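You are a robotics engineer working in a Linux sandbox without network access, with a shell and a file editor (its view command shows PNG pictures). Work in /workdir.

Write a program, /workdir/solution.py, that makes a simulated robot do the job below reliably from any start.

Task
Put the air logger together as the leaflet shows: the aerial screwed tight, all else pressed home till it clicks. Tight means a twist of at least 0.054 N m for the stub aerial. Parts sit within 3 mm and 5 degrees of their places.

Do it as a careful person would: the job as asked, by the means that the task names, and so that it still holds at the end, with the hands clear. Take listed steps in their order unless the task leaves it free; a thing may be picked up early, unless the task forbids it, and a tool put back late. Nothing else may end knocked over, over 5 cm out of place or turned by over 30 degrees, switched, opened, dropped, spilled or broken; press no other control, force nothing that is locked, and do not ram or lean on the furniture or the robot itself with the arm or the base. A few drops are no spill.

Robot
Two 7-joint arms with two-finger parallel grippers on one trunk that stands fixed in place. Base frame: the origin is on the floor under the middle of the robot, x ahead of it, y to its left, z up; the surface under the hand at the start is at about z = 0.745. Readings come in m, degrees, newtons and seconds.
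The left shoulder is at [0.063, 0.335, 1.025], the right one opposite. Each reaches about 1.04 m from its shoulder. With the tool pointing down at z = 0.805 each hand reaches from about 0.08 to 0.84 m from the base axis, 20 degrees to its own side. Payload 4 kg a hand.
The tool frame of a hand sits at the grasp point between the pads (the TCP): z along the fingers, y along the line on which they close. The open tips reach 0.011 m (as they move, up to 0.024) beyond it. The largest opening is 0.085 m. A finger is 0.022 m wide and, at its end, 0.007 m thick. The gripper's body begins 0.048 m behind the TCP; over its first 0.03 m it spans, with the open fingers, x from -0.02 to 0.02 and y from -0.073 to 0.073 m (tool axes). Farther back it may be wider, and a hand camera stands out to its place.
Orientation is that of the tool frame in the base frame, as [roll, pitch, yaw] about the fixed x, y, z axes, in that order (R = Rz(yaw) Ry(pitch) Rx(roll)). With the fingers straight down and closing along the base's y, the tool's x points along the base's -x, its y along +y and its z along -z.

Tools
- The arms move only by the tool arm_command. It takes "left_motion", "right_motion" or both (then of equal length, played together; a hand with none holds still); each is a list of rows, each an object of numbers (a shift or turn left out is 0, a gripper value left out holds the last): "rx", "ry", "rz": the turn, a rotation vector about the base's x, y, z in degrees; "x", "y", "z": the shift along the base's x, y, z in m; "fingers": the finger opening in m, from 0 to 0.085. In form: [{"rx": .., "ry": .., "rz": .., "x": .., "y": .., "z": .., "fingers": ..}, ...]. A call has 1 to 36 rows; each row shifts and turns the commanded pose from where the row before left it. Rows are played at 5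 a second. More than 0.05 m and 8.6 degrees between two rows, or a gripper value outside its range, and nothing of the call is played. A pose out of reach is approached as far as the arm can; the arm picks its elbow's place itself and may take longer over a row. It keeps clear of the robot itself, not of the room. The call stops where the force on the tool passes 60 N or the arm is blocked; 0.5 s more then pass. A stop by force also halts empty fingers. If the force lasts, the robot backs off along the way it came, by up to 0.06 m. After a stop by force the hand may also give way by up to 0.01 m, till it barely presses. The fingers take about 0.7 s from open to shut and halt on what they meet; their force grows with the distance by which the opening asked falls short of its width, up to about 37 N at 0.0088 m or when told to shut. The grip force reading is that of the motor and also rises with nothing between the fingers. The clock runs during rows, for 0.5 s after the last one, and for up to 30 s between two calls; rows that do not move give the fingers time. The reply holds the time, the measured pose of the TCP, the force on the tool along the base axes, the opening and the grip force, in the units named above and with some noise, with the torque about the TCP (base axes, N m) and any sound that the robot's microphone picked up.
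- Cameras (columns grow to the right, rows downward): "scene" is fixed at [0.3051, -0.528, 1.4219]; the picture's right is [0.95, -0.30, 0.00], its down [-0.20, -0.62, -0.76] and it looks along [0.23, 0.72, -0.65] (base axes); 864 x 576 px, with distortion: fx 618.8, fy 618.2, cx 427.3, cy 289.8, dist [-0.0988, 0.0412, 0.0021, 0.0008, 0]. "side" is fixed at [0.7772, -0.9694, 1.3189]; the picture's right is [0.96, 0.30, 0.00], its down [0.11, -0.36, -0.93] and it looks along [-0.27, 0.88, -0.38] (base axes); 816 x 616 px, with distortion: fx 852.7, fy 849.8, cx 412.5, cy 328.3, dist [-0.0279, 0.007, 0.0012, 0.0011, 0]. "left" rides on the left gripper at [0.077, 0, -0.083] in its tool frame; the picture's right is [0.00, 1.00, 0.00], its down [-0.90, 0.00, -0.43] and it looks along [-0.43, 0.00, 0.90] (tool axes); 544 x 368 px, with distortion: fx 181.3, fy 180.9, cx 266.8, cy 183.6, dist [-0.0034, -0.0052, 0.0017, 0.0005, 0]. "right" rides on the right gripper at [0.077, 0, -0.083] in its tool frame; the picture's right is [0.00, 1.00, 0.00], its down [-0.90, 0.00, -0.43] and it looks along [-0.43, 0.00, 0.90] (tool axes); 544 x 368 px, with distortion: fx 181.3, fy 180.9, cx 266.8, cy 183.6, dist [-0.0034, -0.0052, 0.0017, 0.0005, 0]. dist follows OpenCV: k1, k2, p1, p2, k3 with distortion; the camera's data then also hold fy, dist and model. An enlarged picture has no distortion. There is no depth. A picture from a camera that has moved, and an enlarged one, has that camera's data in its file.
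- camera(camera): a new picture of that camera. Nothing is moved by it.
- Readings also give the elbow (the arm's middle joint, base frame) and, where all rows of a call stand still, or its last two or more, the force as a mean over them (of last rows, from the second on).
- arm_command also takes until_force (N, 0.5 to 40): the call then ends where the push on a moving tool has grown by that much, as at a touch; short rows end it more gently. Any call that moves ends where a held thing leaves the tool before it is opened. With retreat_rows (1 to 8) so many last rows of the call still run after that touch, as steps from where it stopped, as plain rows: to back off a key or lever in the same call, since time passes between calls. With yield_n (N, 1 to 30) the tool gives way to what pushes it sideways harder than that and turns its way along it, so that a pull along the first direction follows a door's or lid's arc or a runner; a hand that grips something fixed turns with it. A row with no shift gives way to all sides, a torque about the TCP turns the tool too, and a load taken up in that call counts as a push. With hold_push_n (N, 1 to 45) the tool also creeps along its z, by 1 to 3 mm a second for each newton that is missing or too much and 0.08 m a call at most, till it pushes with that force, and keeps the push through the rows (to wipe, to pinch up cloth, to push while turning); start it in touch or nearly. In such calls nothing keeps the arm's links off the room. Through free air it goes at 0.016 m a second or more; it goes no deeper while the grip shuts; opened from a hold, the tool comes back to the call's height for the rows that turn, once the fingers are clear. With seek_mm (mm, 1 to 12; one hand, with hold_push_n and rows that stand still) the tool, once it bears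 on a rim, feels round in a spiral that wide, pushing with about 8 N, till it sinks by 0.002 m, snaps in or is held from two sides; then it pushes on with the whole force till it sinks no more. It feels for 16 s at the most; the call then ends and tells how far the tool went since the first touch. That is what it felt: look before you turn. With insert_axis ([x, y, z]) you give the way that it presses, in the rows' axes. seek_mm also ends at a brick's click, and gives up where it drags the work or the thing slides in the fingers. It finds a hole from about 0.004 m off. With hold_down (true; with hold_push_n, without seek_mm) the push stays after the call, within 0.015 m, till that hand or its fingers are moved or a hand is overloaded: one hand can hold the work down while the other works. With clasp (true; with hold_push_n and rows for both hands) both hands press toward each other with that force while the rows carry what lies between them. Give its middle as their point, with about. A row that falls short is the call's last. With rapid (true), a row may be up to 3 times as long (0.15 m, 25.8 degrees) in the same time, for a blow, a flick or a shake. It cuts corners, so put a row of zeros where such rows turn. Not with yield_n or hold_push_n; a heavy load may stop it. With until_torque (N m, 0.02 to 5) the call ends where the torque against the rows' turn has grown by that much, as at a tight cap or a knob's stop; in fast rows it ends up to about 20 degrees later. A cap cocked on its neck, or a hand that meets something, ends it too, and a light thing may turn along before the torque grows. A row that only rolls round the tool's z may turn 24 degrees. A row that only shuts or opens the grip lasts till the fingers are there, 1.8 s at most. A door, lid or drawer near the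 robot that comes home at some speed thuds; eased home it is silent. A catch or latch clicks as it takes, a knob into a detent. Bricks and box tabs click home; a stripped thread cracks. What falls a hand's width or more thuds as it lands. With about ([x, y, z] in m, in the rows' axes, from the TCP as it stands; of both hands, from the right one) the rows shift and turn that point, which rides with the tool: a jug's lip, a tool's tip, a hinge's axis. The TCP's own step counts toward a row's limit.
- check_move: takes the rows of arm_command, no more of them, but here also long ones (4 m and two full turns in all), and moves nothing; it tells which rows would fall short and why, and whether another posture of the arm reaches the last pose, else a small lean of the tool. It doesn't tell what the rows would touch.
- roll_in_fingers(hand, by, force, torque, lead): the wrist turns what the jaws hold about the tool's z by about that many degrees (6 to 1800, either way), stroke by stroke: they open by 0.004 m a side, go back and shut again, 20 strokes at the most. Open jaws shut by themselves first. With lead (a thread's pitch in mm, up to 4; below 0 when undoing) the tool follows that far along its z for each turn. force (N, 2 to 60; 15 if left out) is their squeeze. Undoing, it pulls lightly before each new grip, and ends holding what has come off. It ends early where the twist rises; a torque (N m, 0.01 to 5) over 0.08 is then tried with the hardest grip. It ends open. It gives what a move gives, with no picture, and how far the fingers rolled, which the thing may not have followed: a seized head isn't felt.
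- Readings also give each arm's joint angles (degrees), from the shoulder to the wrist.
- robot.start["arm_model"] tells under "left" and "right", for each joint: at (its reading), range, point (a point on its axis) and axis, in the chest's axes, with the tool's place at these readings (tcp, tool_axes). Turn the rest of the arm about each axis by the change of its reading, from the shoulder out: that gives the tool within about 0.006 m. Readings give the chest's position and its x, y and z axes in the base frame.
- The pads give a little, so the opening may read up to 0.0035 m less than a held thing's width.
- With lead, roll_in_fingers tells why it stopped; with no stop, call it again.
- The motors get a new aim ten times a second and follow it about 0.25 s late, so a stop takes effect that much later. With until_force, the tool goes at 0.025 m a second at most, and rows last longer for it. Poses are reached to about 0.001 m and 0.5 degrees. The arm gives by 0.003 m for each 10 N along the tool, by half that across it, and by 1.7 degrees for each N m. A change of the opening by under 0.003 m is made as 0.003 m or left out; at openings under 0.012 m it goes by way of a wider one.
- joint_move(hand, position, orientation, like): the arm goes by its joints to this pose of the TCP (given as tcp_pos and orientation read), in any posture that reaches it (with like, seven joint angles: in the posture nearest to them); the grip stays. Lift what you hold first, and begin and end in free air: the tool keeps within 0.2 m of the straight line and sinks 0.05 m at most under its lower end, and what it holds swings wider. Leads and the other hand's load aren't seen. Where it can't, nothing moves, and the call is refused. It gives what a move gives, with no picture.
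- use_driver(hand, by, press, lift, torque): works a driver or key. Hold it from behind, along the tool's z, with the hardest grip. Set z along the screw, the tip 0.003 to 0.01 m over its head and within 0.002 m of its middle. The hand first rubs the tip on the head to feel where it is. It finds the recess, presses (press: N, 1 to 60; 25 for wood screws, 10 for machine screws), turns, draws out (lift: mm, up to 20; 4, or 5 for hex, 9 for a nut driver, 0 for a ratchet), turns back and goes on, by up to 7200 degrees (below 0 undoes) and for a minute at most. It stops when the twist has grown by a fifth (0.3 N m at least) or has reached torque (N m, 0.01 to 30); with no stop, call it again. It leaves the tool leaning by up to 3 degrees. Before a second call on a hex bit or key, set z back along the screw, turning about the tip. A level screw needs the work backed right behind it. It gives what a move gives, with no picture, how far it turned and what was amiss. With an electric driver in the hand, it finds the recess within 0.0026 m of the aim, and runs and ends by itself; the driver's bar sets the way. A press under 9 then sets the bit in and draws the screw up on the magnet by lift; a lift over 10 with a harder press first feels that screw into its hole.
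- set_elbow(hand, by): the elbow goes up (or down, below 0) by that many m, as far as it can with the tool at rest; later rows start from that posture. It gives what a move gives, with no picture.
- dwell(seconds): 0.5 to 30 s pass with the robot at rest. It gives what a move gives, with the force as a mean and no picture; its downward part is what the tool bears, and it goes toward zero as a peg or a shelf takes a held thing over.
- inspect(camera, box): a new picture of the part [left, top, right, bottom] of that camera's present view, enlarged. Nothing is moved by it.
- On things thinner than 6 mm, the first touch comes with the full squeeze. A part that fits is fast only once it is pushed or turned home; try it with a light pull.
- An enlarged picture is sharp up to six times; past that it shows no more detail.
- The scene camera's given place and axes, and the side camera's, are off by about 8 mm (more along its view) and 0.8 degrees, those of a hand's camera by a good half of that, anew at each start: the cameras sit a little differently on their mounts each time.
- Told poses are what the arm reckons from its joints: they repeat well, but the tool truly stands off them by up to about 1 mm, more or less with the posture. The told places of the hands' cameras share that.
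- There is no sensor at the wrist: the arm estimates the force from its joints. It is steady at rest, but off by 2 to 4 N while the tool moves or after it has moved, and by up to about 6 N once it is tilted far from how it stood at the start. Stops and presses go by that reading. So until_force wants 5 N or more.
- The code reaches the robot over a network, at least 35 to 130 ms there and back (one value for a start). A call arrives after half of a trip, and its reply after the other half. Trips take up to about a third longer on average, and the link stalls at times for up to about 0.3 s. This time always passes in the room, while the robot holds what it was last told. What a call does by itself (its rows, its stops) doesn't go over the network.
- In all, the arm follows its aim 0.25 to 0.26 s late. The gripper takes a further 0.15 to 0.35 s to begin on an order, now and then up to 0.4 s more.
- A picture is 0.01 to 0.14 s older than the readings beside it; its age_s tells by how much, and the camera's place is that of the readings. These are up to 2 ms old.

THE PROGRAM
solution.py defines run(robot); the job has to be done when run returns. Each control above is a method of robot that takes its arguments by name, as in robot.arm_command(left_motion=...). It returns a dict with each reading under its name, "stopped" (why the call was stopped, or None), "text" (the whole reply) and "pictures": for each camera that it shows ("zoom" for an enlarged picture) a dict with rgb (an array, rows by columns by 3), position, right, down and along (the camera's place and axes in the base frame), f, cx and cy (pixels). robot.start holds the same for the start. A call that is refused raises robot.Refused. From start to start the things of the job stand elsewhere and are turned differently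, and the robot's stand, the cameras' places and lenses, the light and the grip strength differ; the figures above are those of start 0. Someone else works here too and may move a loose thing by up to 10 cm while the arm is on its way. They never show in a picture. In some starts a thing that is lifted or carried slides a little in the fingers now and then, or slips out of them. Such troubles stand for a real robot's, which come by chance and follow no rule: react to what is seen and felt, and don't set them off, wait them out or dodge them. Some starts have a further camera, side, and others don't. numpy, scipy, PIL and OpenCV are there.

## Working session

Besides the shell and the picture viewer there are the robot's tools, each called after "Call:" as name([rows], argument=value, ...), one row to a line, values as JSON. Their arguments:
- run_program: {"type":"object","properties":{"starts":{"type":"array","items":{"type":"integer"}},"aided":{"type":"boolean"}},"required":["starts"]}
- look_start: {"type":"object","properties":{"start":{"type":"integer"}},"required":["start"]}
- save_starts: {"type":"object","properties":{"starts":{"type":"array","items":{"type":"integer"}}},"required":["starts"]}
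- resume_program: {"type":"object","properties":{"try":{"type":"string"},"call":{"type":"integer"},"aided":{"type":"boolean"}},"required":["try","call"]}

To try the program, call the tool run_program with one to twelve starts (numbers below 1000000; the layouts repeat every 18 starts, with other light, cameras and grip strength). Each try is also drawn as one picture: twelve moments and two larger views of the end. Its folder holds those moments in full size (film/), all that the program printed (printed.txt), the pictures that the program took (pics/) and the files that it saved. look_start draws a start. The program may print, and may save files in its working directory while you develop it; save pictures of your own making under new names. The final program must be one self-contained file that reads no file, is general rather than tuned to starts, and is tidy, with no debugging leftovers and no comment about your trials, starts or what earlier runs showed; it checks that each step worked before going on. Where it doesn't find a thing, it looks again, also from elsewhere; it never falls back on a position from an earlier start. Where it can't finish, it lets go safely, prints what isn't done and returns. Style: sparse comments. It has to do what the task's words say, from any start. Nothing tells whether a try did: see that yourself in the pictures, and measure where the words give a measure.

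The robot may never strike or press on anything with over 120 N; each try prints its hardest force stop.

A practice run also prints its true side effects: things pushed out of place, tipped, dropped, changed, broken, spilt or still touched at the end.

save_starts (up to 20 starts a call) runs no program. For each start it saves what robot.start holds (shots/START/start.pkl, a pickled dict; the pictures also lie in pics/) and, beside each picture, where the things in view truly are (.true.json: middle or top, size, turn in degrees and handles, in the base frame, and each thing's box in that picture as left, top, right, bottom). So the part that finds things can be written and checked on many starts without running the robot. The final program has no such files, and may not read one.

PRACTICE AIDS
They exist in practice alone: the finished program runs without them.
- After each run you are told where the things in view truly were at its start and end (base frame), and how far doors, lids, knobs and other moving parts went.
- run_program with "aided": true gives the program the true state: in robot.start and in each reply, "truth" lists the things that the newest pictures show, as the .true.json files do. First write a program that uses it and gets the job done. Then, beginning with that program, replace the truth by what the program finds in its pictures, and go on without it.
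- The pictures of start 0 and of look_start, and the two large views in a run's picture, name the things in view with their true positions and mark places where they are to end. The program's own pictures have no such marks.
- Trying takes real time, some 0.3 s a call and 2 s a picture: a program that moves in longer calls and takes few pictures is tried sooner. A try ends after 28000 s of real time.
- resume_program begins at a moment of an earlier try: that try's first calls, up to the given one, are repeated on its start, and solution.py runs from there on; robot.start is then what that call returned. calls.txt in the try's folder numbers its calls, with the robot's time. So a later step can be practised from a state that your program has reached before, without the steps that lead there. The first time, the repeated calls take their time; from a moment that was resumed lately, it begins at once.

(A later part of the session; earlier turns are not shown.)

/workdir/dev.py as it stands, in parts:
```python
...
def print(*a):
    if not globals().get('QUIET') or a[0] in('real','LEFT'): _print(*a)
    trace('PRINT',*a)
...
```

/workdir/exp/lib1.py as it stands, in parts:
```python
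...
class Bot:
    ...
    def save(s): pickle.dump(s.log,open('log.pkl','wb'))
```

View /workdir/runs/043_start1043/film.png

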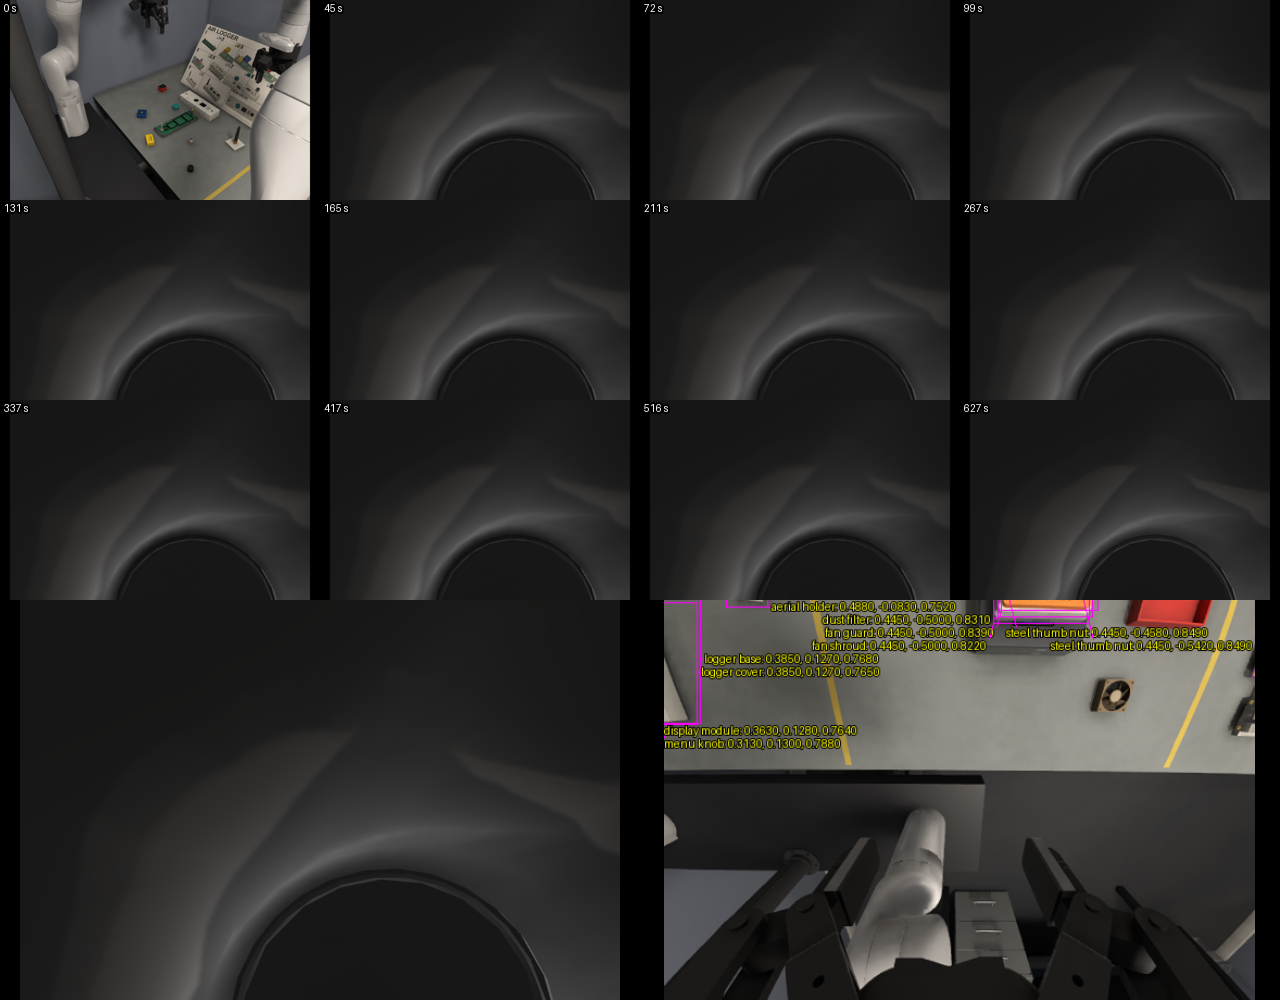

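View /tmp/ends_043.png

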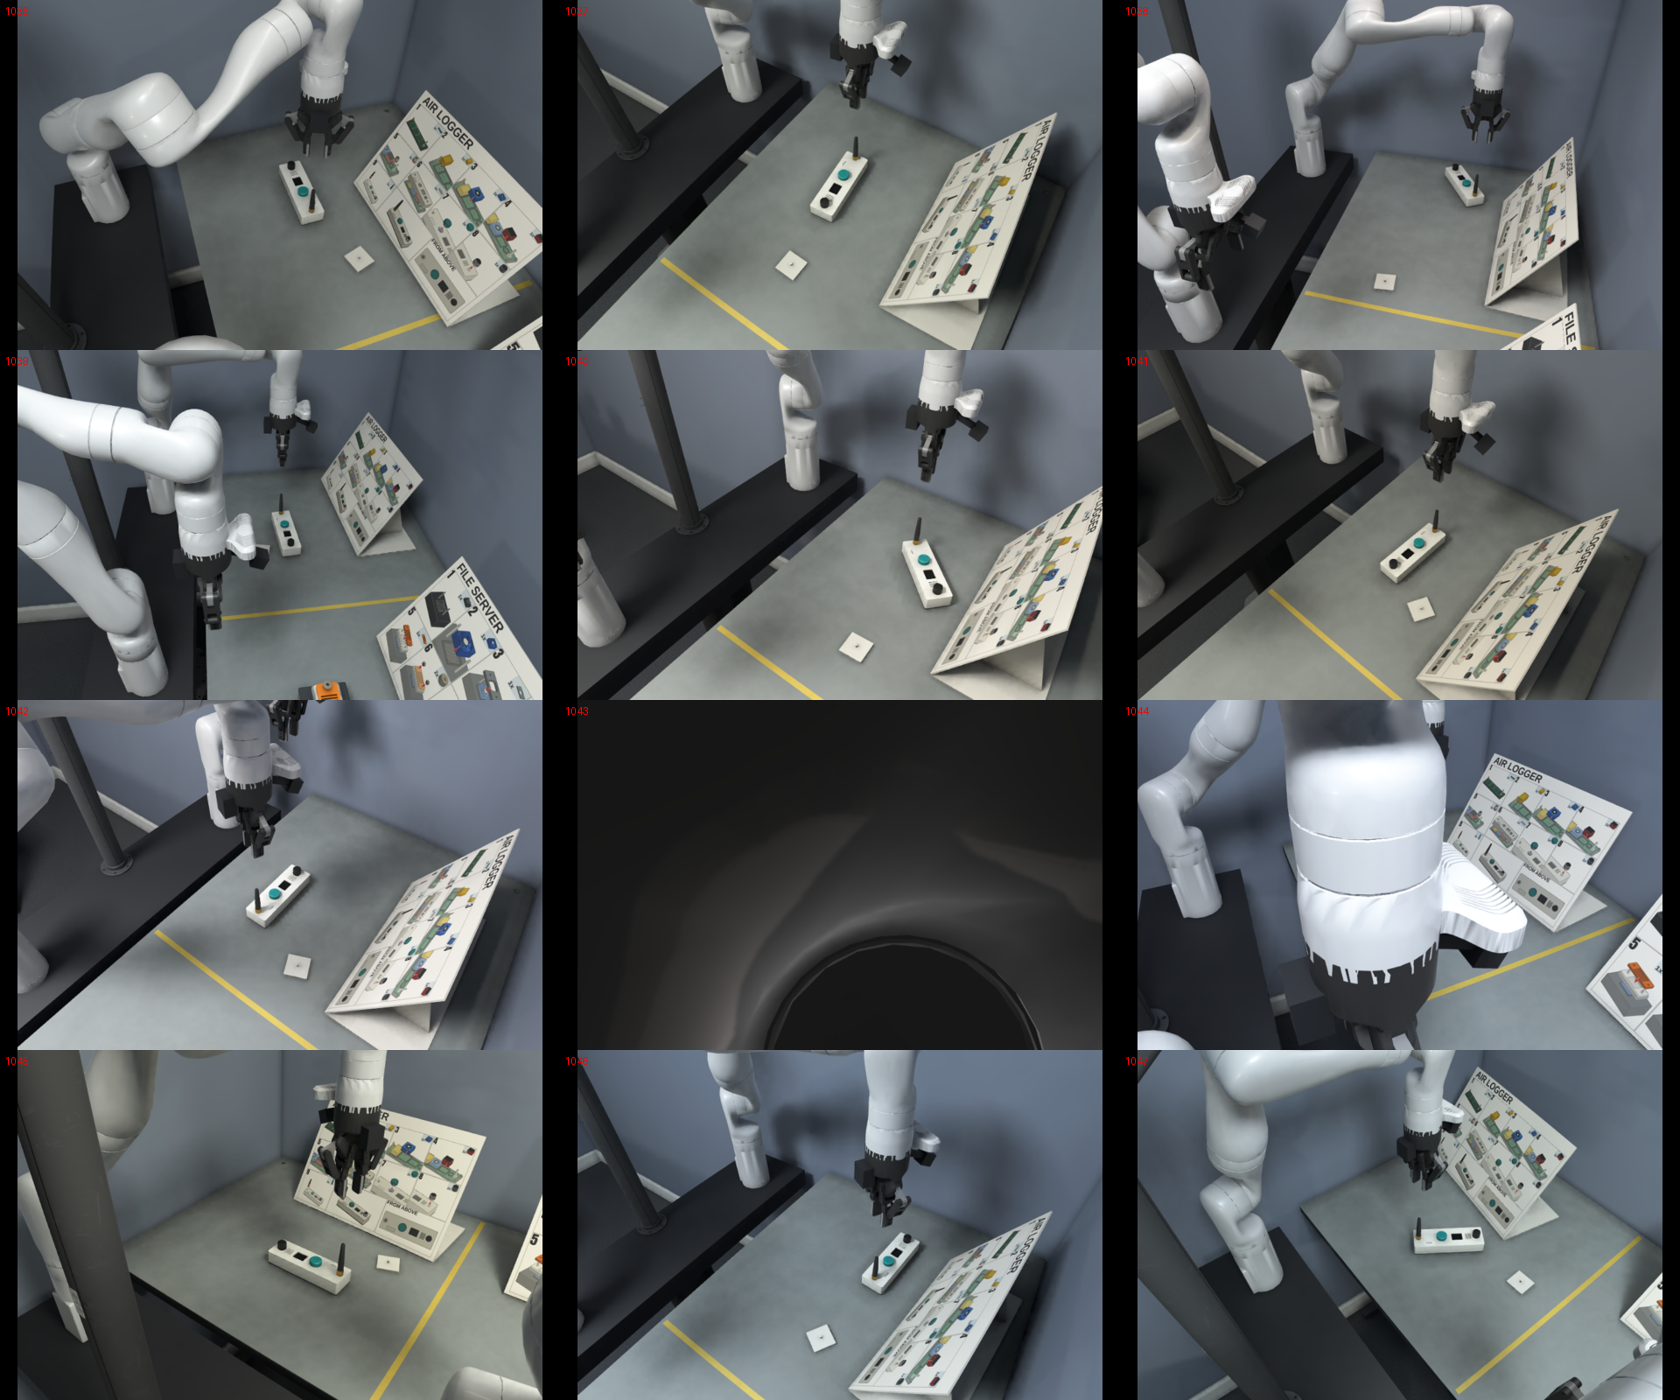

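```bash
cd /workdir && python -c "
from PIL import Image, ImageDraw
import glob
ims=[]
for s in range(1036,1048):
    f=sorted(glob.glob(f'runs/043_start{s}/pics/*.png'))[-1]
    im=Image.open(f).convert('RGB'); print(s,f,im.size)
    im.thumbnail((544,368))
    c=Image.new('RGB',(544,368)); c.paste(im,(0,0))
    ImageDraw.Draw(c).text((5,5),str(s),fill=(255,0,0))
    ims.append(c)
w,h=ims[0].size
M=Image.new('RGB',(w*3,h*4))
for i,im in enumerate(ims): M.paste(im,((i%3)*w,(i//3)*h))
M.save('/tmp/last_043.png')
"
```

```text
1036 runs/043_start1036/pics/415_zoom.png (544, 371)
1037 runs/043_start1037/pics/379_zoom.png (544, 371)
1038 runs/043_start1038/pics/414_zoom.png (544, 371)
1039 runs/043_start1039/pics/411_zoom.png (544, 371)
1040 runs/043_start1040/pics/393_zoom.png (544, 371)
1041 runs/043_start1041/pics/376_zoom.png (544, 371)
1042 runs/043_start1042/pics/418_zoom.png (544, 371)
1043 runs/043_start1043/pics/412_zoom.png (544, 371)
1044 runs/043_start1044/pics/381_zoom.png (544, 371)
1045 runs/043_start1045/pics/372_zoom.png (544, 371)
1046 runs/043_start1046/pics/394_zoom.png (544, 371)
1047 runs/043_start1047/pics/395_zoom.png (544, 371)
```

View /tmp/last_043.png

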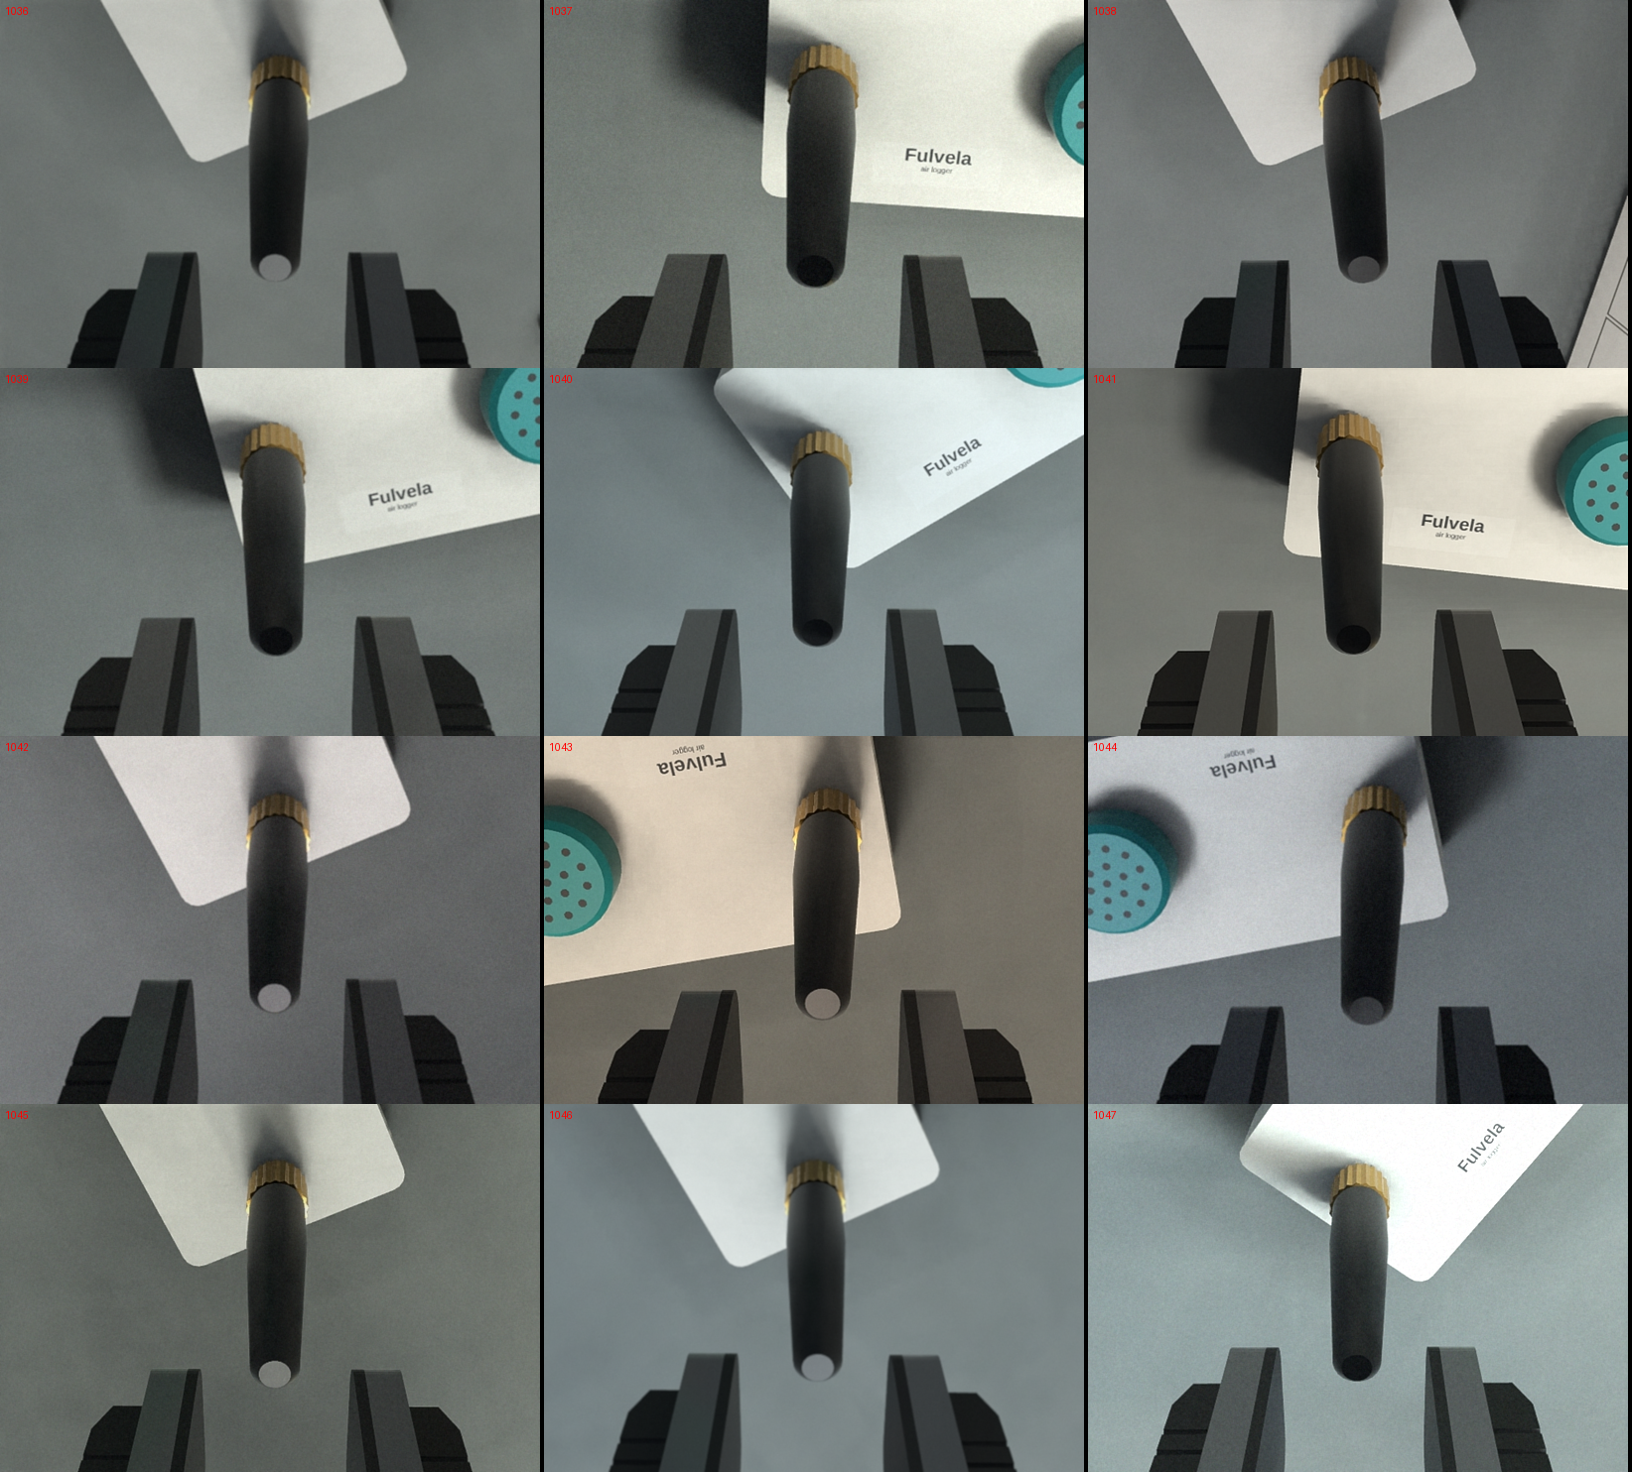

